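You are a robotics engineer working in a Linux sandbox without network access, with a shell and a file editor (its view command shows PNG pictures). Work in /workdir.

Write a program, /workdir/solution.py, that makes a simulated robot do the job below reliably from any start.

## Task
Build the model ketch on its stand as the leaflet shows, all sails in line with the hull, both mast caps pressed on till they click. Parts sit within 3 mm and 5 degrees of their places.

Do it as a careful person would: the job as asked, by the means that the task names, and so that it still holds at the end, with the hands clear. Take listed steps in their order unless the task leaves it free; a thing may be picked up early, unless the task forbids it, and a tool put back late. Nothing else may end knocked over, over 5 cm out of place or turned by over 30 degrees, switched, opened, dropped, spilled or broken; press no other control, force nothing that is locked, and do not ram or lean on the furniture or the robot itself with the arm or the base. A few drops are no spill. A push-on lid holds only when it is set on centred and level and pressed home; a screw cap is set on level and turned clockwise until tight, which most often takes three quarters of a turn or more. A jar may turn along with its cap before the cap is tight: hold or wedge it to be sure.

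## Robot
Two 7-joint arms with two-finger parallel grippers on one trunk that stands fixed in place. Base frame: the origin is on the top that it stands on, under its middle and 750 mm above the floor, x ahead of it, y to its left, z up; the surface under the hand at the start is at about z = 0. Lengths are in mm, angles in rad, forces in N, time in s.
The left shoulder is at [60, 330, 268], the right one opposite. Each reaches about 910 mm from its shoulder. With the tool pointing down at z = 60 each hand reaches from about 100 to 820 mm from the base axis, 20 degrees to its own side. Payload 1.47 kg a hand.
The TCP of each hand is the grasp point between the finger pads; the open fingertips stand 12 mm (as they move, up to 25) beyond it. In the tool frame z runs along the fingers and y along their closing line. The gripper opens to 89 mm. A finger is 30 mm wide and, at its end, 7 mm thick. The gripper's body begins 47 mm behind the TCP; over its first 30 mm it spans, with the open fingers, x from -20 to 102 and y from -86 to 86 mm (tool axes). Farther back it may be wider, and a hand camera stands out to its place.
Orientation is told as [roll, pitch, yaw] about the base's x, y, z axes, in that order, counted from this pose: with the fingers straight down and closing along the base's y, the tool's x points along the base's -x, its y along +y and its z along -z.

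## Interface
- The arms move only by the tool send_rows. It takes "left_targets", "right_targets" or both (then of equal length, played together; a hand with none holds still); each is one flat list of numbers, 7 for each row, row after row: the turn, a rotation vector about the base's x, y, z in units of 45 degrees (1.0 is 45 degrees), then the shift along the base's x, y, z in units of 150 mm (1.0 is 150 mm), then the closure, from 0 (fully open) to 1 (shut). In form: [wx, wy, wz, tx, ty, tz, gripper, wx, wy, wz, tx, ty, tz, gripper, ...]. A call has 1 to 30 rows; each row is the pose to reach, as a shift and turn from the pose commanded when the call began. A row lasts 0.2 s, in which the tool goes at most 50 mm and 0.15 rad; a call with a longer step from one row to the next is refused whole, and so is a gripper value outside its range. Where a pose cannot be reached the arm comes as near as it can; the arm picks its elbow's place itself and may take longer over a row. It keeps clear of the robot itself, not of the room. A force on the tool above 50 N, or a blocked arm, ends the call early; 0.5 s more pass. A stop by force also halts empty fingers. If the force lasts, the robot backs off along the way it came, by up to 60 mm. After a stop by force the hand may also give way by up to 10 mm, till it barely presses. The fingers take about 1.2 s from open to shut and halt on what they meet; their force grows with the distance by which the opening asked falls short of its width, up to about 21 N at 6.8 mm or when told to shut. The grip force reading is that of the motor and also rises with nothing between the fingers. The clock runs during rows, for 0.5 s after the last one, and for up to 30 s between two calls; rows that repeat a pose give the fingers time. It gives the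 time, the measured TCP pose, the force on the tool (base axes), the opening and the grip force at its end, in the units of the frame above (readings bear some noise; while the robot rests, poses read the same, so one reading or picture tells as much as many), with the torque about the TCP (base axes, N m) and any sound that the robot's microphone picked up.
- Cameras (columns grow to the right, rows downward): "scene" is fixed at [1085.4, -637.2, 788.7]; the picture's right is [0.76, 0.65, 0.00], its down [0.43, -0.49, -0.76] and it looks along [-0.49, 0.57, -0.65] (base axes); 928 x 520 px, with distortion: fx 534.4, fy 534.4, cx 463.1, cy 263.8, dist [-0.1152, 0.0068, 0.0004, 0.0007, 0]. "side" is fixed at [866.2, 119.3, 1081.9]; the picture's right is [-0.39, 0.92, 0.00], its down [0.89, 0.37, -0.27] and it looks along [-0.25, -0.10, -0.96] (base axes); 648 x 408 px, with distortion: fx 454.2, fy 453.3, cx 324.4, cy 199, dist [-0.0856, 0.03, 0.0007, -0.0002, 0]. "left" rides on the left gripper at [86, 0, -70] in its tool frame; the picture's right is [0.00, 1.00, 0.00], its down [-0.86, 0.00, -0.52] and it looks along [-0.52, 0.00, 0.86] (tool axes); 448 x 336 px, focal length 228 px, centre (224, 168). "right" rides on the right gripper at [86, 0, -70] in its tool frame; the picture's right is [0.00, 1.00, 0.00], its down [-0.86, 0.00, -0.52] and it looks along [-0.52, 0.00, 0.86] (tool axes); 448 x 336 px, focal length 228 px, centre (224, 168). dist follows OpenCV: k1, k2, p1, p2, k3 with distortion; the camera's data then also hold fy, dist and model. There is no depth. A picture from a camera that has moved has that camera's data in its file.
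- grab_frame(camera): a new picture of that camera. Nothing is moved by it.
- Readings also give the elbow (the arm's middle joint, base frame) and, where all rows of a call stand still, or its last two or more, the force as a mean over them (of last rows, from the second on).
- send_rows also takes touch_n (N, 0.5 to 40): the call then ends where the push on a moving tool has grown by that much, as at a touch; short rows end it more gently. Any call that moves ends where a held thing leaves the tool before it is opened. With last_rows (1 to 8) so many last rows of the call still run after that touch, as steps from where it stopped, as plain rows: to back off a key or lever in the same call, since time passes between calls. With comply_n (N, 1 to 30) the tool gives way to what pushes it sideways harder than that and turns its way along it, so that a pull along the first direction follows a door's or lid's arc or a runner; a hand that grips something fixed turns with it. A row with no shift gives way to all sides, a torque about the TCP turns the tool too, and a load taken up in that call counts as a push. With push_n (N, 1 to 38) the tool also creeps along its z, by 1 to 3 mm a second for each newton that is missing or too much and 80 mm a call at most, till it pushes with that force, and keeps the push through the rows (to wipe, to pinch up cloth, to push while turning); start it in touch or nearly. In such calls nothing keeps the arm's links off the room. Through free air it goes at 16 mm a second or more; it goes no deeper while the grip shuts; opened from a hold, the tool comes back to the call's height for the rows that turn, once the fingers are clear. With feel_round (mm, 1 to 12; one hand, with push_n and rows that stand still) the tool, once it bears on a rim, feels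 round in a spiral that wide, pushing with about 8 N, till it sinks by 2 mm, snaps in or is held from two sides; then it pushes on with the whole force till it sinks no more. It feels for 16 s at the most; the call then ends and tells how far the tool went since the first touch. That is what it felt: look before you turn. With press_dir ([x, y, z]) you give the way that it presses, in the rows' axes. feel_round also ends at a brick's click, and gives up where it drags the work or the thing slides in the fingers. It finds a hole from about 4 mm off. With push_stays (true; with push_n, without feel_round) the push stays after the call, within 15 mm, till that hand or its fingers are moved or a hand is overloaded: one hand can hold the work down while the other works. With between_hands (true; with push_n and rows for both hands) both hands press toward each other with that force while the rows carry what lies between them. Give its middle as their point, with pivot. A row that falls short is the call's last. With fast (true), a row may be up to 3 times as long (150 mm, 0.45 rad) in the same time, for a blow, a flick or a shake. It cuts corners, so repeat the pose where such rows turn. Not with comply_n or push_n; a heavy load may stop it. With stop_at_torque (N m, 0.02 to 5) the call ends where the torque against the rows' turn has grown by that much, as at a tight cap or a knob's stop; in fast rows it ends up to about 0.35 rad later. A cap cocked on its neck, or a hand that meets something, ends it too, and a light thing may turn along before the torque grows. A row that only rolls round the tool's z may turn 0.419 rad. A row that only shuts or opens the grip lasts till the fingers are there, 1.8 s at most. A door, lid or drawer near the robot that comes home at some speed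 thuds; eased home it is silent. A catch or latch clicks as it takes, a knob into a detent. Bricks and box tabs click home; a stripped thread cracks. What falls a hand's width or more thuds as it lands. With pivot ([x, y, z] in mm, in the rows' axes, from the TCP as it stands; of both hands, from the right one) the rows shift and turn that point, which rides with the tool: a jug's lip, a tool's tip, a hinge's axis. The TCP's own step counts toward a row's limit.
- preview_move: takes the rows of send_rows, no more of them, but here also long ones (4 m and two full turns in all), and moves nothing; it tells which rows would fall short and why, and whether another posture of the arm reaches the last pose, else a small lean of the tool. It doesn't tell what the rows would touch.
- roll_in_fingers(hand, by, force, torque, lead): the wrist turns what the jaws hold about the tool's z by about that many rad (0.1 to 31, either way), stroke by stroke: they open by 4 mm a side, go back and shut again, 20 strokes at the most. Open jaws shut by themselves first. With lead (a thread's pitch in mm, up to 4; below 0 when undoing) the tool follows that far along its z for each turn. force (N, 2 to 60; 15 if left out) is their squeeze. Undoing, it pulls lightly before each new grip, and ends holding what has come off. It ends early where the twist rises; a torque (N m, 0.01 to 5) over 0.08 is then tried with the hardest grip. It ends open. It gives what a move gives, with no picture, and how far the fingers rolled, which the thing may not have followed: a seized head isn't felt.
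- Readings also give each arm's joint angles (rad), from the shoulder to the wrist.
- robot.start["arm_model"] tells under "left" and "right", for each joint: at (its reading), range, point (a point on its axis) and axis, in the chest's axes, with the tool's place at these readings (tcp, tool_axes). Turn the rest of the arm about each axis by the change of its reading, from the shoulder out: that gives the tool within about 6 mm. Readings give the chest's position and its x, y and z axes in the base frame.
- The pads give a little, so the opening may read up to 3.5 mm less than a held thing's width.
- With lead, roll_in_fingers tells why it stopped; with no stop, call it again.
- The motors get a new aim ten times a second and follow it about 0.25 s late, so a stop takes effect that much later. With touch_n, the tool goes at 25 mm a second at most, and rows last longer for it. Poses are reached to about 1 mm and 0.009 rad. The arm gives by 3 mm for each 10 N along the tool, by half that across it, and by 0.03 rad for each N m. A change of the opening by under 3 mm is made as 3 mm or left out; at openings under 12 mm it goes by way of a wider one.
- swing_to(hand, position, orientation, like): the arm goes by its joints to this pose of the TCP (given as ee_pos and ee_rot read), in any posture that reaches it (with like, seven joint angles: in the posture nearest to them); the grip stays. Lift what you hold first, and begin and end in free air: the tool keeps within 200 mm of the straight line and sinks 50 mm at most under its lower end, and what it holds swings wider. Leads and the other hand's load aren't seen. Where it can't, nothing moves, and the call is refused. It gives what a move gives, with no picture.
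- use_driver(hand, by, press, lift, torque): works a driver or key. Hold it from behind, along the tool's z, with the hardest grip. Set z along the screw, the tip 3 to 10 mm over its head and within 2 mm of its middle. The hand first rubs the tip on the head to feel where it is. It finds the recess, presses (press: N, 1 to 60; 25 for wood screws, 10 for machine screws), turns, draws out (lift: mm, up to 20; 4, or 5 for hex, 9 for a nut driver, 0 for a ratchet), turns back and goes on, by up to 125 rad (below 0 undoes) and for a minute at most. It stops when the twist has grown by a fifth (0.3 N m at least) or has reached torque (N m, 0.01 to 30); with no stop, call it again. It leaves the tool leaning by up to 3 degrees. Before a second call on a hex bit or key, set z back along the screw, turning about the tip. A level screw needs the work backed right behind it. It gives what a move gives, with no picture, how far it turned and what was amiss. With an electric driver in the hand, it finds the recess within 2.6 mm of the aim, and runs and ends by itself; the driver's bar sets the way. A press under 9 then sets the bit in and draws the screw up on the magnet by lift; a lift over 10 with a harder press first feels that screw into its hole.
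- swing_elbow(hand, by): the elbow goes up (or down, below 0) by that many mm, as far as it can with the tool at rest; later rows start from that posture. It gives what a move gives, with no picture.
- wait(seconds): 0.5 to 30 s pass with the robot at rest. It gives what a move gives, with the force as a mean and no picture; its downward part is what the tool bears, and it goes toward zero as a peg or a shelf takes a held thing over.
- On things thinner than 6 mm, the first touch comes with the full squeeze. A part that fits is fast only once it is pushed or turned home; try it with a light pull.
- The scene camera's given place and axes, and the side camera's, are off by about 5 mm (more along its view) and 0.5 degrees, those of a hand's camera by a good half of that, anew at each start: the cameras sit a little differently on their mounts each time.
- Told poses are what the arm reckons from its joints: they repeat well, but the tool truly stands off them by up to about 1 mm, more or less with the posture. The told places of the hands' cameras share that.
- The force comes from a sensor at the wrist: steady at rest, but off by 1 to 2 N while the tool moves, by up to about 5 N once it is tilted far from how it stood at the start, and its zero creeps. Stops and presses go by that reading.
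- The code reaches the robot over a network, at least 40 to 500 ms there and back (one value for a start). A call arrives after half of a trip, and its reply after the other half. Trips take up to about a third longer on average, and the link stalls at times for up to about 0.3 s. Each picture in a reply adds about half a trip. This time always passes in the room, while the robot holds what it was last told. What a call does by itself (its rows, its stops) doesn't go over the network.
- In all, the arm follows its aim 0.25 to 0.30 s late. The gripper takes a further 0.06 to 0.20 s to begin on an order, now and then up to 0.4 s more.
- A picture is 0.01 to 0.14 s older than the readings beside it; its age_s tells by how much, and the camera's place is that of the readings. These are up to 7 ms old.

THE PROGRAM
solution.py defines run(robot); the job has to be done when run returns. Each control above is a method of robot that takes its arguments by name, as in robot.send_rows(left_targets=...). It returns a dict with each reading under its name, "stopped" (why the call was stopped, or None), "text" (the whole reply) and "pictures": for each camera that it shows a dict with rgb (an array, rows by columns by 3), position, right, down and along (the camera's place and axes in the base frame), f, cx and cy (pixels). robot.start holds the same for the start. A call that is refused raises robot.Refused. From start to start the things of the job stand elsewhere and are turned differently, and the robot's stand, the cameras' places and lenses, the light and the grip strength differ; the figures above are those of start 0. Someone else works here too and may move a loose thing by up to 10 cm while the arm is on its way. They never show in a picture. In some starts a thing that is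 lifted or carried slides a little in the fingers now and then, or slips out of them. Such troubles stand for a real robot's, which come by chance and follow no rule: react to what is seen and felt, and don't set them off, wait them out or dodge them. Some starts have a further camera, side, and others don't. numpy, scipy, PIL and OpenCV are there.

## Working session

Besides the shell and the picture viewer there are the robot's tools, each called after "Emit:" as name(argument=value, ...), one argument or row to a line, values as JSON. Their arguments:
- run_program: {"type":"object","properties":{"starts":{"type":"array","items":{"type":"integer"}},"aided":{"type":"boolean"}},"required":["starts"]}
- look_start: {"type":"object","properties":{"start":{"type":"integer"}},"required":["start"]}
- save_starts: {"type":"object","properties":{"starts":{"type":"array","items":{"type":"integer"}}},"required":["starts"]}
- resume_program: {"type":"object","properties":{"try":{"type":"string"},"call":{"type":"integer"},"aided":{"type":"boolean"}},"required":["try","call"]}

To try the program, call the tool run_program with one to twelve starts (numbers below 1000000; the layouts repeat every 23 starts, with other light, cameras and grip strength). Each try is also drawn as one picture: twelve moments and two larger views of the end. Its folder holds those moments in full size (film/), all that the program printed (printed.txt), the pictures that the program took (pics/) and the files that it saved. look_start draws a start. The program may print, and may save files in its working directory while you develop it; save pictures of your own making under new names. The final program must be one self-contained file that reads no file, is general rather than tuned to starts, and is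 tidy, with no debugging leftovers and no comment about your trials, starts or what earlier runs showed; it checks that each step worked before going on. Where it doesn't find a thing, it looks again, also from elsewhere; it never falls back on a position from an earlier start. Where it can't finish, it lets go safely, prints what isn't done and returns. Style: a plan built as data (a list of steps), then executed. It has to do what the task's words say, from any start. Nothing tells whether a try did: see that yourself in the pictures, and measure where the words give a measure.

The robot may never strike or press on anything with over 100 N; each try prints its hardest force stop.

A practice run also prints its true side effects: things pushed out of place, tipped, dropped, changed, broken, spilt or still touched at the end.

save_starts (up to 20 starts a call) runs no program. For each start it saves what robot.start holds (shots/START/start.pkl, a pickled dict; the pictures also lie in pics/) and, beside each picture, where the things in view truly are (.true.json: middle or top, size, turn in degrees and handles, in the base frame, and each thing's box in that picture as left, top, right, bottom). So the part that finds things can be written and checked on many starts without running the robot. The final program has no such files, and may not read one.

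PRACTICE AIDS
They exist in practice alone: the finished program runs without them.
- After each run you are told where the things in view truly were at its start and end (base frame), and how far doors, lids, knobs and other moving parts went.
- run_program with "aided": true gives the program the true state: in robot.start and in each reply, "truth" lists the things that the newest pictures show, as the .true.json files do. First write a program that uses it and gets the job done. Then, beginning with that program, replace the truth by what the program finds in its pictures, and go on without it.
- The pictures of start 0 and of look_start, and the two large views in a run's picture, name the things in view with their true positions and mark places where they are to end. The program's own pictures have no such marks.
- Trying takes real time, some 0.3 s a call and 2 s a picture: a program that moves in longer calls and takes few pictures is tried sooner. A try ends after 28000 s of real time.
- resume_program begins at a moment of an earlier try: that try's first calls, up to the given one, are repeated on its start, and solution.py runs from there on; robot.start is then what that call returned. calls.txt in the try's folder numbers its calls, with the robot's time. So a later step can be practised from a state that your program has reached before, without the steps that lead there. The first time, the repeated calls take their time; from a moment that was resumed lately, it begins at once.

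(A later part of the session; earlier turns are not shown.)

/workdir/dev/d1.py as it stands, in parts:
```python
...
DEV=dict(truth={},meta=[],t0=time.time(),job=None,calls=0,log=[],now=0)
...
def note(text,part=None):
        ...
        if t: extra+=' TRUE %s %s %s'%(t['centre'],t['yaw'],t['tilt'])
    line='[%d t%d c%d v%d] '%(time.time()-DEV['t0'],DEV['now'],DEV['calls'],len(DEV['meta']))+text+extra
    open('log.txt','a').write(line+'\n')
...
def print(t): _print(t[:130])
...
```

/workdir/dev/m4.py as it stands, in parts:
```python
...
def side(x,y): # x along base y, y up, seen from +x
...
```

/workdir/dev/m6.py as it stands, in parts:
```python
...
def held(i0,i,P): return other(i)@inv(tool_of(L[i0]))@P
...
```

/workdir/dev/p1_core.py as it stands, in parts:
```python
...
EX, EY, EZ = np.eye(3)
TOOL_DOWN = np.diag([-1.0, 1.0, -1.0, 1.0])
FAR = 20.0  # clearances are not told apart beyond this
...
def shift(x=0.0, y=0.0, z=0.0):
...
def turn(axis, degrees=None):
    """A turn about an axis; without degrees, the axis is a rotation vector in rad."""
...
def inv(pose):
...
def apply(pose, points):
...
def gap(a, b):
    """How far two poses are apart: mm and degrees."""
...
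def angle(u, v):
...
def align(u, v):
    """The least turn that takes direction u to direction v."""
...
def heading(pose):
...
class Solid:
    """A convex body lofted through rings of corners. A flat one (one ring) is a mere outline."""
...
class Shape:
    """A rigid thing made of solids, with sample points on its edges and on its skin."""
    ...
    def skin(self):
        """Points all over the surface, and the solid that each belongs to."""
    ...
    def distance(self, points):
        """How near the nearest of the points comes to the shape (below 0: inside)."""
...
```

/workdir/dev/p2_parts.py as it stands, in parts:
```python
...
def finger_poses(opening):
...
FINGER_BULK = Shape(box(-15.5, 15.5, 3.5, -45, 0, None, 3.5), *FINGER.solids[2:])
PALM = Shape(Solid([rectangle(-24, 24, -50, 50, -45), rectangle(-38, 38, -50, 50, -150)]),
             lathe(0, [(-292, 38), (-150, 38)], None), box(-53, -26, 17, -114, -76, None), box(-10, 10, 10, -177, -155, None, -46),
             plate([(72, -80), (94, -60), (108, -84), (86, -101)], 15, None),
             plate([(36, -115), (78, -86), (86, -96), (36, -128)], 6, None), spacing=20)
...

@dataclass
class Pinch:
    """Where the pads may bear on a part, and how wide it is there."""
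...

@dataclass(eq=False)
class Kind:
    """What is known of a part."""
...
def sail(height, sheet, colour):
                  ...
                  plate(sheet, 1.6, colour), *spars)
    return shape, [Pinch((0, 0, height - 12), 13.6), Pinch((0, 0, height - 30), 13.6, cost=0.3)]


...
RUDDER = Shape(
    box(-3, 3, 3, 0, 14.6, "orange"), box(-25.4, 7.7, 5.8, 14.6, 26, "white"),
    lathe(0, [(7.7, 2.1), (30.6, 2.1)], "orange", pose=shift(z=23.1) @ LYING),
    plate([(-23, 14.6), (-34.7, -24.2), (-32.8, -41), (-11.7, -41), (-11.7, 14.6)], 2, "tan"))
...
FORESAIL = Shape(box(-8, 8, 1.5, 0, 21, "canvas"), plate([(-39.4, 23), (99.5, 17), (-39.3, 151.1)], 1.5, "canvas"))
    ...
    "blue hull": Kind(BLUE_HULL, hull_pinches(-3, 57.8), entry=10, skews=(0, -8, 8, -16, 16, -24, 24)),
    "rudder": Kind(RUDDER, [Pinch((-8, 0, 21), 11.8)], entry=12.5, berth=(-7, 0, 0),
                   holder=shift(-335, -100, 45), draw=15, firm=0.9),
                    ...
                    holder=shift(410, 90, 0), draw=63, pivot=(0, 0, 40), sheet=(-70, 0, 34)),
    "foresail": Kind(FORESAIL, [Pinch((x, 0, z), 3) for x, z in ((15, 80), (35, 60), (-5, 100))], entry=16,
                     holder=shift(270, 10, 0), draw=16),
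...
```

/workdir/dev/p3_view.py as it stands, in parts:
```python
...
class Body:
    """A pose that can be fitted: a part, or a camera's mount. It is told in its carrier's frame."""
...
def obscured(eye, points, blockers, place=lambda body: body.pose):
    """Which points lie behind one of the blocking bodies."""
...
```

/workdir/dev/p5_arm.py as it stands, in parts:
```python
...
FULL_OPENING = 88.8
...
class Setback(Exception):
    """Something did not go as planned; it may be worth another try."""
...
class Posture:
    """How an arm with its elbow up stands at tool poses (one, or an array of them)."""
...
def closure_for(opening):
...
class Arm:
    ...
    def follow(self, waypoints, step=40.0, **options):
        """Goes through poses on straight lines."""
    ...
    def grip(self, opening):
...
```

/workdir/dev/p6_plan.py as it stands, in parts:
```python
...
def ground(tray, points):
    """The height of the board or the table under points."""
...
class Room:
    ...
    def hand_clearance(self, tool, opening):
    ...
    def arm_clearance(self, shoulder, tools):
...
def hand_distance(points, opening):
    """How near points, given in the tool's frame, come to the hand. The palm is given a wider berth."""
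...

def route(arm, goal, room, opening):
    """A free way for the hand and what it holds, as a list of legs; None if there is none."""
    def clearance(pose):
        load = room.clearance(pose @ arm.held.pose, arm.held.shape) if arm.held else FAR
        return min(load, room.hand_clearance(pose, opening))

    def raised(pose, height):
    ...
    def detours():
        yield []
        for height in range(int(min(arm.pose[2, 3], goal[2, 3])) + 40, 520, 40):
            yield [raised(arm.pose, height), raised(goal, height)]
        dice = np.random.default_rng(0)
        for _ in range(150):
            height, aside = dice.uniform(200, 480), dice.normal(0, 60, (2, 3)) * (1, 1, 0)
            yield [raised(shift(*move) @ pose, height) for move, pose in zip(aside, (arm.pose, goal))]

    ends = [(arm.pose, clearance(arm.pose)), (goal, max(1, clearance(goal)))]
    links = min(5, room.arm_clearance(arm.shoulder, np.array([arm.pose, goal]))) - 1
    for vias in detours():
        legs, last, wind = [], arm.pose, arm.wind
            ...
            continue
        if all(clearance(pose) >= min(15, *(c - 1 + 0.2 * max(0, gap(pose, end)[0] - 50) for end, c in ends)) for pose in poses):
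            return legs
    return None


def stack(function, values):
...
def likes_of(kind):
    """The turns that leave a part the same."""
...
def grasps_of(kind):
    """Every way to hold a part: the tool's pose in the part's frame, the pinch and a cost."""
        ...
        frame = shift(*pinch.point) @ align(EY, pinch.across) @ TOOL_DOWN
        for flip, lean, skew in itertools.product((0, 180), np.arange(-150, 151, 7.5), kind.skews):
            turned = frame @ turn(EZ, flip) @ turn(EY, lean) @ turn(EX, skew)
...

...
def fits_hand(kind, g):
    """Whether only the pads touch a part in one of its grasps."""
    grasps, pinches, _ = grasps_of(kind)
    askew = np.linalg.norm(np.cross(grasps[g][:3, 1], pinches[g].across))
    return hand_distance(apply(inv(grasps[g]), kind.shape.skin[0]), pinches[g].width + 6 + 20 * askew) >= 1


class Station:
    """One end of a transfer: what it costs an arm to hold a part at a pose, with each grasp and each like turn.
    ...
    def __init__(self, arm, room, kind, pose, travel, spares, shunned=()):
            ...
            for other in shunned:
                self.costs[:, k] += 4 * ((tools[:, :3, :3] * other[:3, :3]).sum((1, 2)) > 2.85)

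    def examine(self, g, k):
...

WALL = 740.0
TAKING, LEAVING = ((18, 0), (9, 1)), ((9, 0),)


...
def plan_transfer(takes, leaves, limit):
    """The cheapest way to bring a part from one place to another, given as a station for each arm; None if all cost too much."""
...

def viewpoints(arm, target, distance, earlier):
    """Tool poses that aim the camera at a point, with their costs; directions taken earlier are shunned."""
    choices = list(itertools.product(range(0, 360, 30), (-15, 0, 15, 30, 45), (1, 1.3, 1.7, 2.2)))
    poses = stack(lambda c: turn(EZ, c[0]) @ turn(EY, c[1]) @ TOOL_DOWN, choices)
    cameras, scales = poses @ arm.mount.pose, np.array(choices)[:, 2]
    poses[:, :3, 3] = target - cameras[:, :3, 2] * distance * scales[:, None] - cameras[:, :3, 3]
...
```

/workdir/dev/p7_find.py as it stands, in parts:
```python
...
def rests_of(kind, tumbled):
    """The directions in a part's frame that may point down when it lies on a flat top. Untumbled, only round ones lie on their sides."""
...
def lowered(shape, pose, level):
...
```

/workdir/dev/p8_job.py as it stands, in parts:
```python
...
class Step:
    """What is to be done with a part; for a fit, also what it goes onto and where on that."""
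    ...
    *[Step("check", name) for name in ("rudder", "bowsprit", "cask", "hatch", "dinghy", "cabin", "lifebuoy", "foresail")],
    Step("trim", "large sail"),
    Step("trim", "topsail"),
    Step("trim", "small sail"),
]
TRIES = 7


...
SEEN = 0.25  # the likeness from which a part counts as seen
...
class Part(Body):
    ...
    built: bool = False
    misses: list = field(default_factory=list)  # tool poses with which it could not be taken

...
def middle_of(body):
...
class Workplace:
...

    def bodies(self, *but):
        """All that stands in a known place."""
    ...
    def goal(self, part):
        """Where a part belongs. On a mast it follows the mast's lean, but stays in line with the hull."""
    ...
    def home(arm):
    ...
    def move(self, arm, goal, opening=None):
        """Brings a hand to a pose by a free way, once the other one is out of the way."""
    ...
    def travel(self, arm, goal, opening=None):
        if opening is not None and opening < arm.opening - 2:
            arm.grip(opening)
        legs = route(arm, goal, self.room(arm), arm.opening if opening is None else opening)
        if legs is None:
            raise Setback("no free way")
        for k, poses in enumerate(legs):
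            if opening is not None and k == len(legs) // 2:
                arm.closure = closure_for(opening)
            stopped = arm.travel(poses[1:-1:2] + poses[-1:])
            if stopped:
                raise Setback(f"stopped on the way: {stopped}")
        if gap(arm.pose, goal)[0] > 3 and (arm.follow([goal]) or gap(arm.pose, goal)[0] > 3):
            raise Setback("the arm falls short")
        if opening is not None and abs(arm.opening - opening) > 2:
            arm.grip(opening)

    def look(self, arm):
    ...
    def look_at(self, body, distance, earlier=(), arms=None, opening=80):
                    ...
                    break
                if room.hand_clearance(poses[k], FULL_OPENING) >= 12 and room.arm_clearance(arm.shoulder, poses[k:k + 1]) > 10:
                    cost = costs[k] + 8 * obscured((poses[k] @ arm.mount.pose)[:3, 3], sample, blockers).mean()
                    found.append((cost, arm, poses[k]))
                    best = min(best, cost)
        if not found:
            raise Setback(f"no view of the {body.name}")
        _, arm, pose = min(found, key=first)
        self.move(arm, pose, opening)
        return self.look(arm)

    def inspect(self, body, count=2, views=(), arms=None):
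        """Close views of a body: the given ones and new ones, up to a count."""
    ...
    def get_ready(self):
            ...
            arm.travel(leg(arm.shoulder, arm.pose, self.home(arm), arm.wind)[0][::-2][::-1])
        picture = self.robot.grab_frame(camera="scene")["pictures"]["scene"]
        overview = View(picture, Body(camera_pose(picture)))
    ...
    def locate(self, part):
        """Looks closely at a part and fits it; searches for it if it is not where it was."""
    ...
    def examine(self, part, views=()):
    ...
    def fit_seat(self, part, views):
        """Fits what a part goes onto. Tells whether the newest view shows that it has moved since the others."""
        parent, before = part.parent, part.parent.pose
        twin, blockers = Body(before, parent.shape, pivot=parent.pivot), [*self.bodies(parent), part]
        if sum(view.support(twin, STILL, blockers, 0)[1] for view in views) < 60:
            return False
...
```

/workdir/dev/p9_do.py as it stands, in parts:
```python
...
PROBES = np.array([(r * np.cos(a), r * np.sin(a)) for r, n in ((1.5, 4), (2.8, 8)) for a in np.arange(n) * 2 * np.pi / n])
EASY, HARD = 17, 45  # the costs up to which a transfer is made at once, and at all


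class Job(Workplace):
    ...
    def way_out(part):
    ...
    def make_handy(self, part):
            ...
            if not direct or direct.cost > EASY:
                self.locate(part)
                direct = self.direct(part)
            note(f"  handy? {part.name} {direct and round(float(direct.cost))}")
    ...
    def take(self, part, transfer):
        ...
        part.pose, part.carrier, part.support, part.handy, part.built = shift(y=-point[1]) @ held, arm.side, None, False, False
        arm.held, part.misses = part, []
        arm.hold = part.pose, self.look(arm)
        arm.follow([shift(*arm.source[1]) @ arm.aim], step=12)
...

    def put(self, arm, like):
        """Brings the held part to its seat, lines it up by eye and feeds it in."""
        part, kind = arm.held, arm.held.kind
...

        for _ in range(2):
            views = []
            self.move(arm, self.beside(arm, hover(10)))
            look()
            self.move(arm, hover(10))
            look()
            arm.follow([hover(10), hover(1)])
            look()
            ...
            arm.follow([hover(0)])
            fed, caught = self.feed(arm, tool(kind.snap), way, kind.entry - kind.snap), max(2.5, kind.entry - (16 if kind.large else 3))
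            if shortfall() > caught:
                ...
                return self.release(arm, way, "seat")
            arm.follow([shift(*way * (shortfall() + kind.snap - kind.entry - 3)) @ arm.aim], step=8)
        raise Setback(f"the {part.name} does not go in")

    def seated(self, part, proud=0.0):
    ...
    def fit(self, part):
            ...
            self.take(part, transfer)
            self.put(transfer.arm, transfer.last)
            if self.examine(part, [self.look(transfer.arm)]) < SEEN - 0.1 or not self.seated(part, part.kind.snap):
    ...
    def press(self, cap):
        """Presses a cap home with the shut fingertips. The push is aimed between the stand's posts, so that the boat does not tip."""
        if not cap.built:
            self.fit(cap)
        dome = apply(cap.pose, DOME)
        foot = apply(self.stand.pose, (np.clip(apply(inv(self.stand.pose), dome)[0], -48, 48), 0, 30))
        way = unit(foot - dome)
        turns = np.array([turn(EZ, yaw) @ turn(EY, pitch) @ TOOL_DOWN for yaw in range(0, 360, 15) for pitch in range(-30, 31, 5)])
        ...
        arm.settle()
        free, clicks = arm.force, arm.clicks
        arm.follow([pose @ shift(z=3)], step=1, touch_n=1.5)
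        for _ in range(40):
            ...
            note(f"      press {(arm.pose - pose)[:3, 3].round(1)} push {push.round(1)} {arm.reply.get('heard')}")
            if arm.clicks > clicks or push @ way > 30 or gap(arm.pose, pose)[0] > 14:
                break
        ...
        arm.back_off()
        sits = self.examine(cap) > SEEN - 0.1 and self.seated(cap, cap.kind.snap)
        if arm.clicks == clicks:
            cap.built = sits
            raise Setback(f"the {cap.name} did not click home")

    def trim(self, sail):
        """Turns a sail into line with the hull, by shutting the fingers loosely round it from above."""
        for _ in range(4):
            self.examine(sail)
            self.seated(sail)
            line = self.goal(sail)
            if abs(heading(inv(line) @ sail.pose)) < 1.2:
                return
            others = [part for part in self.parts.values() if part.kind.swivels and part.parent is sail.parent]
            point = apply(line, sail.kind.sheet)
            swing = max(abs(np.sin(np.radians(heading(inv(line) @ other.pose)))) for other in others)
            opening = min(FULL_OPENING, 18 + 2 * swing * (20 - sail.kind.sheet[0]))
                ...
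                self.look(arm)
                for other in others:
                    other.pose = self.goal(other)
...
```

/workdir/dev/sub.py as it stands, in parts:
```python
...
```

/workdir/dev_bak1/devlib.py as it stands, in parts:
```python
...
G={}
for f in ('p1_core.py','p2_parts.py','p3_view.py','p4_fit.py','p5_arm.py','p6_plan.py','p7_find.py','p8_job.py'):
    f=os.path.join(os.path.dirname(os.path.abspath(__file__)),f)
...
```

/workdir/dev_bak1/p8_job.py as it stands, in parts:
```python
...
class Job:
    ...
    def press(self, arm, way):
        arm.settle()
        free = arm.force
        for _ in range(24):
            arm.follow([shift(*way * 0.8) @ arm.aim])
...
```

```bash
cd /workdir/dev; rm -rf ../dev_bak2; mkdir ../dev_bak2; cp p*.py d1.py ../dev_bak2/; python - <<'E'
import pickle
C=pickle.load(open('../runs/029_start6/calls.pkl','rb'))
for n,o,r in C:
    if n=='grab_frame': print(list(r));break
from sub import sub
# opening changes
sub('p8_job.py','''        if opening is not None and opening < arm.opening - 2:
            arm.grip(opening)
        legs = route(arm, goal, self.room(arm), arm.opening if opening is None else opening)
        if legs is None:
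            raise Setback("no free way")
        for k, poses in enumerate(legs):
            if opening is not None and k == len(legs) // 2:
                arm.closure = closure_for(opening)
            stopped = arm.travel(poses[1:-1:2] + poses[-1:])
            if stopped:
                raise Setback(f"stopped on the way: {stopped}")
        if gap(arm.pose, goal)[0] > 3 and (arm.follow([goal]) or gap(arm.pose, goal)[0] > 3):
            raise Setback("the arm falls short")
        if opening is not None and abs(arm.opening - opening) > 2:
            arm.grip(opening)
''','''        """The fingers take their new opening where nothing is between or beside them."""
        room = self.room(arm)
        if opening is not None and abs(opening - arm.opening) > 2:
            widths = np.linspace(arm.opening, opening, 8)
            roomy = (pose for pose in (arm.pose, goal) if min(room.hand_clearance(pose, width) for width in widths) > 3)
            self.travel(arm, next(roomy, self.home(arm)))
            arm.grip(opening)
        if max(gap(arm.pose, goal)) < 0.5:
            return
        for poses in route(arm, goal, room):
            stopped = arm.travel(poses[1:-1:2] + poses[-1:])
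            if stopped:
                raise Setback(f"stopped on the way: {stopped}")
        if gap(arm.pose, goal)[0] > 3 and (arm.follow([goal]) or gap(arm.pose, goal)[0] > 3):
            raise Setback("the arm falls short")
''')
sub('p6_plan.py','''def route(arm, goal, room, opening):
    """A free way for the hand and what it holds, as a list of legs; None if there is none."""
    def clearance(pose):
        load = room.clearance(pose @ arm.held.pose, arm.held.shape) if arm.held else FAR
        return min(load, room.hand_clearance(pose, opening))
''','''class NoWay(Setback):
    """No free way leads to a pose."""


def route(arm, goal, room):
    """A free way for the hand and what it holds, as a list of legs."""
    def clearance(pose):
        load = room.clearance(pose @ arm.held.pose, arm.held.shape) if arm.held else FAR
        return min(load, room.hand_clearance(pose, arm.opening))
''')
sub('p6_plan.py','''        yield []
        for height in range(int(min(arm.pose[2, 3], goal[2, 3])) + 40, 520, 40):
            yield [raised(arm.pose, height), raised(goal, height)]
        dice = np.random.default_rng(0)
        for _ in range(150):
            height, aside = dice.uniform(200, 480), dice.normal(0, 60, (2, 3)) * (1, 1, 0)
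            yield [raised(shift(*move) @ pose, height) for move, pose in zip(aside, (arm.pose, goal))]
''','''        """Stops on the way, with the room to keep: straight up and over at first, then also backing out and round."""
        yield [], 15
        for margin, height in itertools.product((15, 9), range(int(min(arm.pose[2, 3], goal[2, 3])) + 40, 520, 40)):
            yield [raised(arm.pose, height), raised(goal, height)], margin
        dice = np.random.default_rng(0)
        for _ in range(200):
            height, aside = dice.uniform(200, 480), dice.normal(0, 60, (2, 3)) * (1, 1, 0)
            outs = [pose @ shift(z=-dice.choice((0, 40, 80))) for pose in (arm.pose, goal)]
            yield [outs[0], *[raised(shift(*move) @ pose, height) for move, pose in zip(aside, outs)], outs[1]], 9
''')
sub('p6_plan.py','for vias in detours():','for vias, margin in detours():')
sub('p6_plan.py','clearance(pose) >= min(15, *(c','clearance(pose) >= min(margin, *(c')
sub('p6_plan.py','''            return legs
    return None
''','''            return legs
    raise NoWay("no free way")
''')
sub('p8_job.py','''                if room.hand_clearance(poses[k], FULL_OPENING) >= 12 and room.arm_clearance(arm.shoulder, poses[k:k + 1]) > 10:
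                    cost = costs[k] + 8 * obscured((poses[k] @ arm.mount.pose)[:3, 3], sample, blockers).mean()
                    found.append((cost, arm, poses[k]))
                    best = min(best, cost)
        if not found:
            raise Setback(f"no view of the {body.name}")
        _, arm, pose = min(found, key=first)
        self.move(arm, pose, opening)
        return self.look(arm)
''','''                if (all(room.hand_clearance(poses[k], width) >= 12 for width in (FULL_OPENING, 20))
                        and room.arm_clearance(arm.shoulder, poses[k:k + 1]) > 10):
                    cost = costs[k] + 8 * obscured((poses[k] @ arm.mount.pose)[:3, 3], sample, blockers).mean()
                    found.append((cost, arm, poses[k]))
                    best = min(best, cost + 1)
        for _, arm, pose in sorted(found, key=first)[:6]:
            with suppress(NoWay):
                self.move(arm, pose, opening)
                return self.look(arm)
        raise Setback(f"no view of the {body.name}")
''')
# dressed mast
sub('p8_job.py','''        twin, blockers = Body(before, parent.shape, pivot=parent.pivot), [*self.bodies(parent), part]
''','''        sails = [sail for sail in self.bodies() if getattr(sail, "parent", None) is parent and sail.support == "seat" and sail.kind.swivels]
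        sleeves = [Solid((sail.shape.solids[0].corners + sail.seat[:3, 3]).reshape(2, -1, 3)) for sail in sails]
        twin = Body(before, Shape(*parent.shape.solids, *sleeves) if sails else parent.shape, pivot=parent.pivot)
        blockers = [*self.bodies(parent, *sails), *[Body(sail.pose, Shape(*sail.shape.solids[1:])) for sail in sails], *[part] * bool(part.carrier)]
''')
E
cat > t31.py <<'E'
from t28 import *
import devlib
devlib.note=lambda *a:None
for run in ('029_start11','029_start0','029_start3','029_start6'):
    L=pickle.load(open('../runs/%s/meta.pkl'%run,'rb'))
    for cap,mast,h in (('mizzen cap','short mast',120),('main cap','long mast',196)):
        ks=[k for k,e in enumerate(L) if e['state']['bodies'][cap][1] and e['state']['bodies'][mast][2] and np.linalg.norm(e['tool'][:3,3]-apply(e['state']['bodies'][mast][0],(0,0,h)))<85]
        ks=[k for k in ks if k+1 in ks and k+2 in ks and k+3 not in ks]
        for k0 in ks:
            job=job_of(run,k0);p=job.parts[cap];m=job.parts[mast];out=[]
            later=[e for e in L[k0+3:k0+7] if e['state']['bodies'][cap][3]=='seat']
            ref=apply(L[k0+5]['state']['bodies'][cap][0],(0,0,12))
            out.append((apply(m.pose,(0,0,h))-ref).round(1))
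            for k in range(k0,k0+3):
                job.fit_seat(p,job.views[k0:k+1]);out.append((apply(m.pose,(0,0,h))-ref).round(1))
            print(run,cap,k0,*out,'old',(apply(L[k0+3]['state']['bodies'][mast][0],(0,0,h))-ref).round(1),flush=True)
E
python t31.py
```

```text
['stopped', 'taken']
029_start11 mizzen cap 206 [-0.4 -0.9 -1.3] [-0.7 -1.  -1.1] [-0.8 -1.  -1.2] [-1.  -1.2 -1.3] old [-0.6 -0.5 -1.5]
029_start11 main cap 219 [ 6.4 -2.2  0.7] [4.4 1.4 0.8] [4.3 0.9 0.7] [4.3 0.7 0.7] old [0.3 0.1 1.1]
029_start11 main cap 251 [-3.8  0.3 -0.1] [-0.2  2.2  0.1] [-0.1  1.8 -0. ] [-0.   2.1  0.1] old [ 0.2  0.2 -1.1]
029_start0 mizzen cap 204 [ 1.4 -0.  -1.4] [ 1.4 -0.  -1.4] [ 0.2 -0.3 -1.3] [ 0.2 -0.1 -1.2] old [ 0.2 -0.1 -1.3]
029_start0 main cap 217 [ 1.3 -0.6 -1. ] [ 0.3 -0.8 -1.1] [-0.3  1.5 -0.3] [-0.2  1.3 -0.3] old [-0.3  1.1 -1.7]
029_start3 mizzen cap 203 [-0.2  0.7 -0.6] [-1.  -0.2 -0.7] [-1.3 -0.4 -0.6] [-1.2 -0.4 -0.6] old [-0.2  0.7 -0.6]
029_start3 main cap 216 [-0.1  0.2 -0.9] [ 0.7 -0.4 -0.9] [ 0.5 -0.3 -0.7] [ 0.5 -0.1 -0.6] old [-0.1  0.2 -0.9]
029_start6 mizzen cap 212 [-0.3  2.7 -1.1] [-0.7 -0.2 -1.1] [-0.7 -0.1 -1.1] [-0.7 -0.1 -1.2] old [-0.3  2.7 -1.1]
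029_start6 main cap 225 [-0.3 -0.5 -0.8] [ 0.   0.1 -0.7] [ 0.   0.1 -0.7] [-0.   0.1 -0.6] old [-0.3 -0.5 -0.8]
```

```bash
cd /workdir/dev; python - <<'E'
from sub import sub
sub('p8_job.py','''        sails = [sail for sail in self.bodies() if getattr(sail, "parent", None) is parent and sail.support == "seat" and sail.kind.swivels]
        sleeves = [Solid((sail.shape.solids[0].corners + sail.seat[:3, 3]).reshape(2, -1, 3)) for sail in sails]
        twin = Body(before, Shape(*parent.shape.solids, *sleeves) if sails else parent.shape, pivot=parent.pivot)
        blockers = [*self.bodies(parent, *sails), *[Body(sail.pose, Shape(*sail.shape.solids[1:])) for sail in sails], *[part] * bool(part.carrier)]
''','''        sails = [sail for sail in self.parts.values() if sail.parent is parent and sail.support == "seat" and sail.kind.swivels]
        sleeves = [Solid((sail.shape.solids[0].corners + sail.seat[:3, 3]).reshape(2, -1, 3)) for sail in sails]
        sheets = [Body(sail.pose, Shape(*sail.shape.solids[1:])) for sail in sails]
        twin = Body(before, Shape(*parent.shape.solids, *sleeves) if sails else parent.shape, pivot=parent.pivot)
        blockers = self.bodies(parent, *sails) + sheets + [arm.held for arm in self.arms if arm.held]
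''')
sub('p8_job.py','''        """Fits what a part goes onto. Tells whether the newest view shows that it has moved since the others."""''',
'''        """Fits what a part goes onto, a mast with the sleeves on it. Tells whether the newest view shows that it has moved."""''')
sub('p9_do.py','''    def put(self, arm, like):
        """Brings the held part to its seat, lines it up by eye and feeds it in."""''','''    def put(self, arm, like, views):
        """Brings the held part to its seat, lines it up by eye and feeds it in. views: earlier ones of the seat."""''')
sub('p9_do.py','''        for _ in range(2):
            views = []
            self.move(arm, self.beside(arm, hover(10)))''','''        for _ in range(2):
            self.move(arm, self.beside(arm, hover(10)))''')
sub('p9_do.py','''max(2.5, kind.entry - (16 if kind.large else 3))''','''max(2.5, kind.entry - kind.snap - (16 if kind.large else 5))''')
sub('p9_do.py','''            arm.follow([shift(*way * (shortfall() + kind.snap - kind.entry - 3)) @ arm.aim], step=8)
''','''            arm.follow([shift(*way * (shortfall() + kind.snap - kind.entry - 3)) @ arm.aim], step=8)
            views.clear()
''')
sub('p9_do.py','''        self.locate(part)
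        if part.support != "seat" or''','''        views = []
        if part.kind.snap:
            views = self.inspect(Body(self.goal(part), part.shape, "masthead"))
            self.fit_seat(part, views)
        self.locate(part)
        if part.support != "seat" or''')
sub('p9_do.py','self.put(transfer.arm, transfer.last)','self.put(transfer.arm, transfer.last, views)')
# clicks
sub('p8_job.py','''    misses: list''','''    clicks: int = 0  # how many had been heard when it was last taken
    misses: list''')
sub('p9_do.py','''        arm.held, part.misses = part, []
''','''        arm.held, part.misses, part.clicks = part, [], self.clicks()
''')
sub('p9_do.py','''        if not cap.built:
            self.fit(cap)
        dome''','''        if not cap.built:
            self.fit(cap)
        if self.clicks() > cap.clicks:
            return
        dome''')
sub('p9_do.py','''        free, clicks = arm.force, arm.clicks
''','''        free = arm.force
''')
sub('p9_do.py','if arm.clicks > clicks or push','if self.clicks() > cap.clicks or push')
sub('p9_do.py','''        sits = self.examine(cap) > SEEN - 0.1 and self.seated(cap, cap.kind.snap)
        if arm.clicks == clicks:
            cap.built = sits
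            raise''','''        if self.clicks() == cap.clicks:
            cap.built = self.examine(cap) > SEEN - 0.1 and self.seated(cap, cap.kind.snap)
            raise''')
sub('p8_job.py','''    def bodies(self, *but):''','''    def clicks(self):
        return sum(arm.clicks for arm in self.arms)

    def bodies(self, *but):''')
sub('p9_do.py','''        for _ in range(4):
            self.examine(sail)
            self.seated(sail)
            line = self.goal(sail)
            if abs(heading(inv(line) @ sail.pose)) < 1.2:
                return
            others = [part for part in self.parts.values() if part.kind.swivels and part.parent is sail.parent]
            point = apply(line, sail.kind.sheet)
''','''        others, beyond = [part for part in self.parts.values() if part.kind.swivels and part.parent is sail.parent], 0
        for trims in range(5):
            self.examine(sail)
            self.seated(sail)
            error = heading(inv(self.goal(sail)) @ sail.pose)
            if abs(np.radians(error)) * sail.shape.size[0] < 2.6 + 0.5 * trims:
                return
            beyond = np.clip(beyond - error * (trims > 0), -3, 3)  # the sail stops short of the fingers' middle
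            line = self.goal(sail) @ turn(EZ, beyond)
''')
sub('p9_do.py','''                self.look(arm)
                for other in others:''','''                for other in others:''')
sub('p8_job.py','''    Step("trim", "large sail"),
    Step("trim", "topsail"),
    Step("trim", "small sail"),
''','''    Step("trim", "small sail"),
    Step("trim", "topsail"),
    Step("trim", "large sail"),
''')
sub('d1.py',"line='[%d t%d c%d v%d] '%(time.time()-DEV['t0'],","line='[%d/%d t%d c%d v%d] '%(time.time()-DEV['t0'],time.process_time(),")
E
tail -n 22 ../runs/028_start12/log.txt | cut -c1-170; python - <<'E'
from t28 import *
job,arm=setup('028_start12',-1);p=job.parts['cabin']
print(apply(inv(job.board.pose),middle_of(p)),p.support,p.tumbled,p.misses)
for b in job.bodies(p): 
    d=cKDTree(apply(b.pose,b.shape.skin[0])[:,:2]).query(middle_of(p)[:2])[0]
    if d<80: print(b.name,round(d))
takes=job.stations(p,job.bodies(p),p.pose,job.way_out(p),TAKING)
t=plan_transfer(takes,takes,90);print(t and (t.cost,t.arm.side,t.grasp.round(2)))
a=job.arrivals(p);t=plan_transfer(a,a,90);print(t and (t.cost,t.arm.side,t.grasp.round(2)))
print(job.stopover(p,HARD))
E
```

```text
[996 t1112 c780 v138]     lead 0.49 0.28
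[996 t1112 c780 v138]   examined cabin ground 2 views 0.46 (0.49) at [ 474.  -286.3   25.1] hd 63.4 tilt 0.3 TRUE [474.0, -286.0, 25.0] -117.0 0
[1002 t1112 c780 v138]   handy? cabin None
[1022 t1139 c790 v140]     lead 0.49 0.22
[1022 t1139 c790 v140]   examined cabin ground 2 views 0.46 (0.49) at [ 474.3 -286.5   24.8] hd 63.5 tilt 0.2 TRUE [474.0, -286.0, 25.0] -117.0 0
[1029 t1139 c790 v140] SETBACK no grasp serves for the cabin
[1039 t1161 c800 v142]   review 0.40 [0.2 0. ]
[1056 t1181 c811 v144]     lead 0.48 0.25
[1056 t1181 c811 v144]   examined cabin ground 2 views 0.44 (0.48) at [ 474.1 -286.5   25. ] hd 63.6 tilt 0.1 TRUE [474.0, -286.0, 25.0] -117.0 0
[1063 t1181 c811 v144]   handy? cabin None
[1083 t1210 c821 v146]     lead 0.47 0.26
[1083 t1210 c821 v146]   examined cabin ground 2 views 0.44 (0.47) at [ 474.3 -286.5   24.9] hd 63.2 tilt 0.2 TRUE [474.0, -286.0, 25.0] -117.0 0
[1090 t1210 c821 v146] SETBACK no grasp serves for the cabin
[1100 t1232 c831 v148]   review 0.43 [0.2 0.1]
[1116 t1252 c842 v150]     lead 0.48 0.19
[1116 t1252 c842 v150]   examined cabin ground 2 views 0.45 (0.48) at [ 474.2 -286.4   24.8] hd 63.5 tilt 0.2 TRUE [474.0, -286.0, 25.0] -117.0 0
[1122 t1252 c842 v150]   handy? cabin None
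[1143 t1282 c854 v152]     lead 0.54 0.33
[1143 t1282 c854 v152]   examined cabin ground 2 views 0.53 (0.54) at [ 474.  -286.5   25.1] hd 63.3 tilt 0.3 TRUE [474.0, -286.0, 25.0] -117.0 0
[1150 t1282 c854 v152] SETBACK no grasp serves for the cabin
[1160 t1306 c865 v154]   review 0.42 [0.1 0.1]
[1162 t1311 c868 v154] END
[-221.51   26.16   14.11] ground True []
holders 28
blue hull 66
rudder 50
small sail 25
large sail 57
None
(np.float64(2.174630687627705), 'left', array([[-1.  ,  0.  ,  0.  ,  0.  ],
       [ 0.  ,  1.  ,  0.  ,  0.  ],
       [ 0.  ,  0.  , -1.  , 28.61],
       [ 0.  ,  0.  ,  0.  ,  1.  ]]))
None
```

```bash
cd /workdir/dev
python - <<'E'
from sub import sub
sub('p6_plan.py','np.arange(-150, 151, 7.5)','np.arange(-180, 180, 7.5)')
sub('p6_plan.py','''    """Whether only the pads touch a part in one of its grasps."""
    grasps, pinches, _ = grasps_of(kind)
    askew = np.linalg.norm(np.cross(grasps[g][:3, 1], pinches[g].across))
    return hand_distance(apply(inv(grasps[g]), kind.shape.skin[0]), pinches[g].width + 6 + 20 * askew) >= 1
''','''    """Whether only the pads touch a part in one of its grasps, and nothing on the way there."""
    grasps, pinches, _ = grasps_of(kind)
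    askew = np.linalg.norm(np.cross(grasps[g][:3, 1], pinches[g].across))
    points = apply(inv(grasps[g]), kind.shape.skin[0])
    return all(hand_distance(points + back * EZ, pinches[g].width + 6 + 20 * askew) >= 1 for back in (0, 30))
''')
sub('p6_plan.py','''@dataclass
class Transfer:''','''@dataclass(eq=False)
class Transfer:''')
sub('p6_plan.py','''                self.costs[:, k] += 4 * ((tools[:, :3, :3] * other[:3, :3]).sum((1, 2)) > 2.85)
''','''                self.costs[:, k] += 4 * turned_alike(tools, other)
''')
sub('p6_plan.py','''class Station:''','''def turned_alike(poses, other):
    """Which poses are turned by less than about 22 degrees from another."""
    return (poses[:, :3, :3] * other[:3, :3]).sum((1, 2)) > 2.85


class Station:''')
sub('p6_plan.py','''def viewpoints(''','''def choices(arm, kind, station, count):
    """The cheapest grasps that serve at a station, or in free air if there is none; no two of them alike."""
    grasps, pinches, costs = grasps_of(kind)
    extras, found = station.costs if station else np.zeros((len(costs), 1)), []
    totals = costs + extras.min(1)
    while len(found) < count and totals.min() < HARD:
        g = totals.argmin()
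        k = extras[g].argmin()
        if not fits_hand(kind, g):
            totals[g] = np.inf
        elif station and station.examine(g, k):
            totals[g] = costs[g] + extras[g].min()
        else:
            opening, like = station.openings[g, k] if station else max(14, pinches[g].width + 9), likes_of(kind)[k]
            found.append(Transfer(arm, pinches[g], grasps[g], like, like, opening, totals[g]))
            totals[turned_alike(grasps, grasps[g]) & (np.linalg.norm((grasps - grasps[g])[:, :3, 3], axis=1) < 14)] = np.inf
    return found


def hand_bodies(tool, opening):
    return [Body(tool, PALM)] + [Body(tool @ pose, FINGER_BULK) for pose in finger_poses(opening)]


def hands_apart(one, other):
    """Whether a hand can come to its grasp, or leave it, while another one holds the part."""
    points = np.concatenate([apply(inv(one.grasp) @ body.pose, body.shape.skin[0]) for body in hand_bodies(other.grasp, other.pinch.width)])
    return all(hand_distance(points + back * EZ, opening) > 6
               for back, opening in ((0, one.opening), (0, one.pinch.width), (20, one.opening), (45, one.opening)))


MEETINGS = np.array([shift(x, 0, z) @ turn(EZ, yaw) @ turn(EX, roll) @ turn(EY, pitch) for x, z, yaw, roll, pitch in
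                     itertools.product((380, 460), (380, 450), (-20, 0, 20), (-20, 0, 20), range(0, 360, 15))])


def meeting_of(giver, taker, shape, room):
    """The pose of a part at which one hand best takes it from the other, and the cost; None if that cannot be done."""
    left, right = sorted((giver, taker), key=lambda hand: hand.arm.side)
    if angle(left.grasp[:3, 2], right.grasp[:3, 2]) < 60 or not (hands_apart(left, right) and hands_apart(right, left)):
        return None
    poses = MEETINGS @ align((right.grasp - left.grasp)[:3, 2], EY) @ shift(*-(left.grasp + right.grasp)[:3, 3] / 2)
    costs = 0
    for hand in (left, right):
        tools = poses @ hand.grasp
        costs += np.maximum(*(Posture(hand.arm.shoulder, tools @ shift(z=-back)).strain for back in (0, BACK_OFF))) + 2 * (1 + tools[:, 2, 2])
    for k in np.argsort(costs)[:40]:
        tools = [poses[k] @ hand.grasp for hand in (left, right)]
        if costs[k] < 20 and min(room.clearance(poses[k], shape), *(room.hand_clearance(tool, FULL_OPENING) for tool in tools)) > 17:
            return poses[k], costs[k]
    return None


def plan_relay(takes, leaves, limit):
    """The cheapest way to pass a part from hand to hand, once or twice, on its way between two places.

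    Gives each hand's transfer and the poses at which the hands meet; None if all ways cost too much.
    """
    kind, arms, best = takes[0].kind, [take.arm for take in takes], None
    meeting = cache(lambda giver, taker: meeting_of(giver, taker, kind.shape, takes[0].room))
    firsts, lasts = ([choices(end.arm, kind, end, count) for end in ends] for ends, count in ((takes, 8), (leaves, 25)))
    relays = [relay for a, b in ((0, 1), (1, 0)) for stages in ((firsts[a], lasts[b]), (firsts[a], choices(arms[b], kind, None, 100), lasts[a]))
              for relay in itertools.product(*stages)]
    for cost, relay in sorted(((sum(hand.cost + 6 for hand in relay) - 6, relay) for relay in relays), key=first):
        if cost > limit - 4:
            break
        if all(meeting(*pair) for pair in zip(relay, relay[1:])):
            poses, costs = zip(*map(meeting, relay, relay[1:]))
            if cost + sum(costs) < limit:
                limit, best = cost + sum(costs), (relay, poses)
    return best


def viewpoints(''')
sub('p6_plan.py','''WALL = 740.0
''','''WALL = 740.0
EASY, HARD = 17, 45  # the costs up to which a transfer is made at once, and at all
''')
sub('p9_do.py','''EASY, HARD = 17, 45  # the costs up to which a transfer is made at once, and at all
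''','')
sub('p6_plan.py','''    choices = list(itertools.product(range(0, 360, 30), (-15, 0, 15, 30, 45), (1, 1.3, 1.7, 2.2)))
    poses = stack(lambda c: turn(EZ, c[0]) @ turn(EY, c[1]) @ TOOL_DOWN, choices)
    cameras, scales = poses @ arm.mount.pose, np.array(choices)[:, 2]''','''    aims = list(itertools.product(range(0, 360, 30), (-15, 0, 15, 30, 45), (1, 1.3, 1.7, 2.2)))
    poses = stack(lambda aim: turn(EZ, aim[0]) @ turn(EY, aim[1]) @ TOOL_DOWN, aims)
    cameras, scales = poses @ arm.mount.pose, np.array(aims)[:, 2]''')
# pinches
sub('p2_parts.py','''    return shape, [Pinch((0, 0, height - 12), 13.6), Pinch((0, 0, height - 30), 13.6, cost=0.3)]
''','''    lying = Pinch((0, 0, 4), 13.6, EX, 3) if spars else Pinch((0, 0, height / 2), height, EZ, 3)
    faces = [Pinch((x * share, 0, z + (1 - share) * (height / 2 - z)), 3.2, cost=4) for x, z in sheet[1:-1] for share in (0.6, 0.8)]
    return shape, [Pinch((0, 0, height - 12), 13.6), Pinch((0, 0, height - 30), 13.6, cost=0.3), lying, *faces]
''')
sub('p2_parts.py','''Kind(RUDDER, [Pinch((-8, 0, 21), 11.8)], entry''','''Kind(RUDDER, [Pinch((-8, 0, 21), 11.8), Pinch((-22.9, 0, -28), 22.6, EX, 3), Pinch((24, 0, 23.1), 4.2, cost=6),
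                            Pinch((-21, 0, -20), 4, cost=6)], entry''')
sub('p2_parts.py','''Kind(FORESAIL, [Pinch((x, 0, z), 3) for x, z in ((15, 80), (35, 60), (-5, 100))], entry=16,''','''Kind(FORESAIL, [*[Pinch((x, 0, z), 3) for x, z in ((15, 80), (35, 60), (-5, 100))], Pinch((70, 0, 30), 3, cost=4),
                                *[Pinch((0, y, 7), 16, EX, 3) for y in (-1.5, 1.5)]], entry=16,''')
E
cat > t32.py <<'E'
"offline: relay planning for lying parts"
from t28 import *
dice=np.random.default_rng(1)
for run in sys.argv[1].split(','):
  job=job_of(run,30)
  for n in sys.argv[2].split(','):
    job=job_of(run,30);p=job.parts[n]
    for o in job.parts.values():
        if o is p: break
        o.pose=job.goal(o);o.built=True;o.support='seat'
    home=p.pose;rests=rests_of(p.kind,True)
    for r in rests:
      for rep in range(int(sys.argv[3])):
        for _ in range(200):
            spot=apply(home,p.shape.middle)*(1,1,0)+dice.normal(0,70,3)*(1,1,0)
            p.pose=lowered(p.shape,shift(*spot)@turn(EZ,dice.uniform(0,360))@align(r,-EZ)@shift(*-p.shape.middle),11)
            if ground(job.board.pose,apply(p.pose,p.shape.corners)).min()>0 and all(p.shape.distance(apply(inv(p.pose)@b.pose,b.shape.skin[0]))>3 for b in job.bodies(p)): break
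        p.support='ground';p.tumbled=True;t0=time.time()
        takes=job.stations(p,job.bodies(p),p.pose,job.way_out(p),TAKING);arr=job.arrivals(p)
        d=plan_transfer(takes,arr,HARD);t1=time.time();R=plan_relay(takes,arr,70)
        print(run[4:],n,r.round(1),middle_of(p).round(),'direct',d and round(d.cost),'%.0fs'%(t1-t0),'relay',R and ['%s%.0f p%d'%(t.arm.side[0],t.cost,p.kind.pinches.index(t.pinch) if 0 else [id(x) for x in p.kind.pinches].index(id(t.pinch))) for t in R[0]],'%.0fs'%(time.time()-t1),
              '' if R else [len(choices(s.arm,p.kind,s,3)) for s in takes+arr],flush=True)
E
timeout 560 python t32.py 029_start3 'rudder,small sail,large sail,topsail,foresail' 2
```

```text
start3 rudder [ 0.   1.  -0.1] [ 674. -445.   15.] direct None 0s relay None 3s [0, 0, 3, 3]
start3 rudder [ 0.   1.  -0.1] [ 713. -471.   15.] direct None 0s relay None 2s [0, 0, 3, 3]
start3 rudder [-0.  -1.  -0.1] [ 675. -482.   15.] direct None 0s relay None 2s [0, 0, 3, 3]
start3 rudder [-0.  -1.  -0.1] [ 598. -514.   15.] direct None 0s relay None 2s [0, 0, 3, 3]
start3 rudder [-1.   0.   0.2] [ 650. -521.   40.] direct None 0s relay ['r2 p0', 'l3 p1', 'r4 p0'] 3s 
start3 rudder [-1.   0.   0.2] [ 691. -440.   40.] direct None 2s relay ['r0 p0', 'l3 p1', 'r4 p0'] 3s 
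start3 rudder [-0. -0.  1.] [ 701. -537.   44.] direct None 0s relay ['r3 p1', 'l8 p0'] 2s 
start3 rudder [-0. -0.  1.] [ 714. -504.   44.] direct None 0s relay ['r3 p1', 'l8 p0'] 2s 
start3 rudder [ 0.8  0.1 -0.6] [ 593. -449.   22.] direct None 4s relay ['r8 p3', 'l8 p0'] 5s 
start3 rudder [ 0.8  0.1 -0.6] [ 704. -489.   22.] direct 10 1s relay ['r0 p0', 'l3 p1', 'r4 p0'] 3s 
start3 small sail [-0.1 -1.   0. ] [ 630. -421.   16.] direct None 0s relay ['r9 p2', 'l5 p1'] 4s 
start3 small sail [-0.1 -1.   0. ] [ 486. -484.   16.] direct None 0s relay ['r10 p2', 'l5 p1'] 2s 
start3 small sail [-0.1  1.  -0. ] [ 581. -478.   16.] direct None 0s relay None 2s [0, 0, 3, 3]
start3 small sail [-0.1  1.  -0. ] [ 608. -465.   16.] direct None 0s relay ['r9 p2', 'l5 p1'] 2s 
start3 small sail [ 1.  -0.2 -0. ] [ 594. -402.   55.] direct 9 0s relay ['r4 p6', 'l5 p1'] 2s 
start3 small sail [ 1.  -0.2 -0. ] [ 503. -457.   55.] direct 14 2s relay ['r4 p4', 'l5 p1'] 3s 
start3 small sail [-0.2  0.  -1. ] [ 543. -436.   59.] direct 1 0s relay ['r0 p0', 'l4 p3', 'r1 p0'] 2s 
start3 small sail [-0.2  0.  -1. ] [ 505. -530.   59.] direct 3 1s relay ['r2 p0', 'l4 p3', 'r1 p0'] 4s 
start3 large sail [-0. -1.  0.] [ 488. -473.   16.] direct None 0s relay ['r11 p2', 'l2 p0'] 7s 
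start3 large sail [-0. -1.  0.] [ 555. -321.   16.] direct None 0s relay ['r9 p2', 'l2 p0'] 2s 
start3 large sail [-0.  1. -0.] [ 499. -496.   16.] direct None 0s relay None 2s [0, 0, 3, 3]
start3 large sail [-0.  1. -0.] [ 546. -336.   16.] direct None 0s relay ['r16 p2', 'l2 p0'] 2s 
start3 large sail [-0.1  0.2 -1. ] [ 493. -388.   70.] direct 4 3s relay ['r1 p0', 'l4 p4', 'r3 p0'] 3s 
start3 large sail [-0.1  0.2 -1. ] [ 500. -394.   70.] direct 4 3s relay ['r1 p0', 'l4 p4', 'r3 p0'] 3s 
start3 topsail [-0.1  1.  -0. ] [518. 152.  15.] direct None 0s relay ['r11 p2', 'l7 p1'] 4s 
start3 topsail [-0.1  1.  -0. ] [554. 219.  15.] direct None 0s relay None 2s [2, 2, 3, 3]
start3 topsail [-0.1 -1.   0. ] [514. 208.  15.] direct None 0s relay None 2s [0, 0, 3, 3]
start3 topsail [-0.1 -1.   0. ] [524. 172.  15.] direct None 0s relay ['l9 p2', 'r0 p1', 'l7 p3'] 4s 
start3 topsail [ 1.  -0.2  0. ] [461. 146.  56.] direct None 0s relay ['l4 p4', 'r1 p0'] 3s 
start3 topsail [ 1.  -0.2  0. ] [522. 225.  56.] direct None 0s relay ['l4 p4', 'r1 p0'] 2s 
start3 topsail [-0.5 -0.2 -0.9] [482. 133.  24.] direct 3 1s relay None 16s [3, 3, 3, 3]
start3 topsail [-0.5 -0.2 -0.9] [501. 121.  24.] direct None 6s relay None 6s [0, 0, 3, 3]
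start3 topsail [-0.5  0.2 -0.9] [517.  59.  24.] direct None 6s relay None 5s [0, 0, 3, 3]
start3 topsail [-0.5  0.2 -0.9] [511. 191.  24.] direct 2 1s relay None 3s [3, 3, 3, 3]
start3 foresail [ 0. -1. -0.] [643.  -2.  13.] direct None 0s relay None 4s [0, 0, 3, 3]
start3 foresail [ 0. -1. -0.] [620.  25.  13.] direct None 0s relay None 2s [0, 0, 3, 3]
start3 foresail [-0.  1. -0.] [524. 137.  13.] direct None 0s relay ['r14 p4', 'l0 p1'] 2s 
start3 foresail [-0.  1. -0.] [525.  63.  13.] direct None 0s relay None 2s [0, 0, 3, 3]
```

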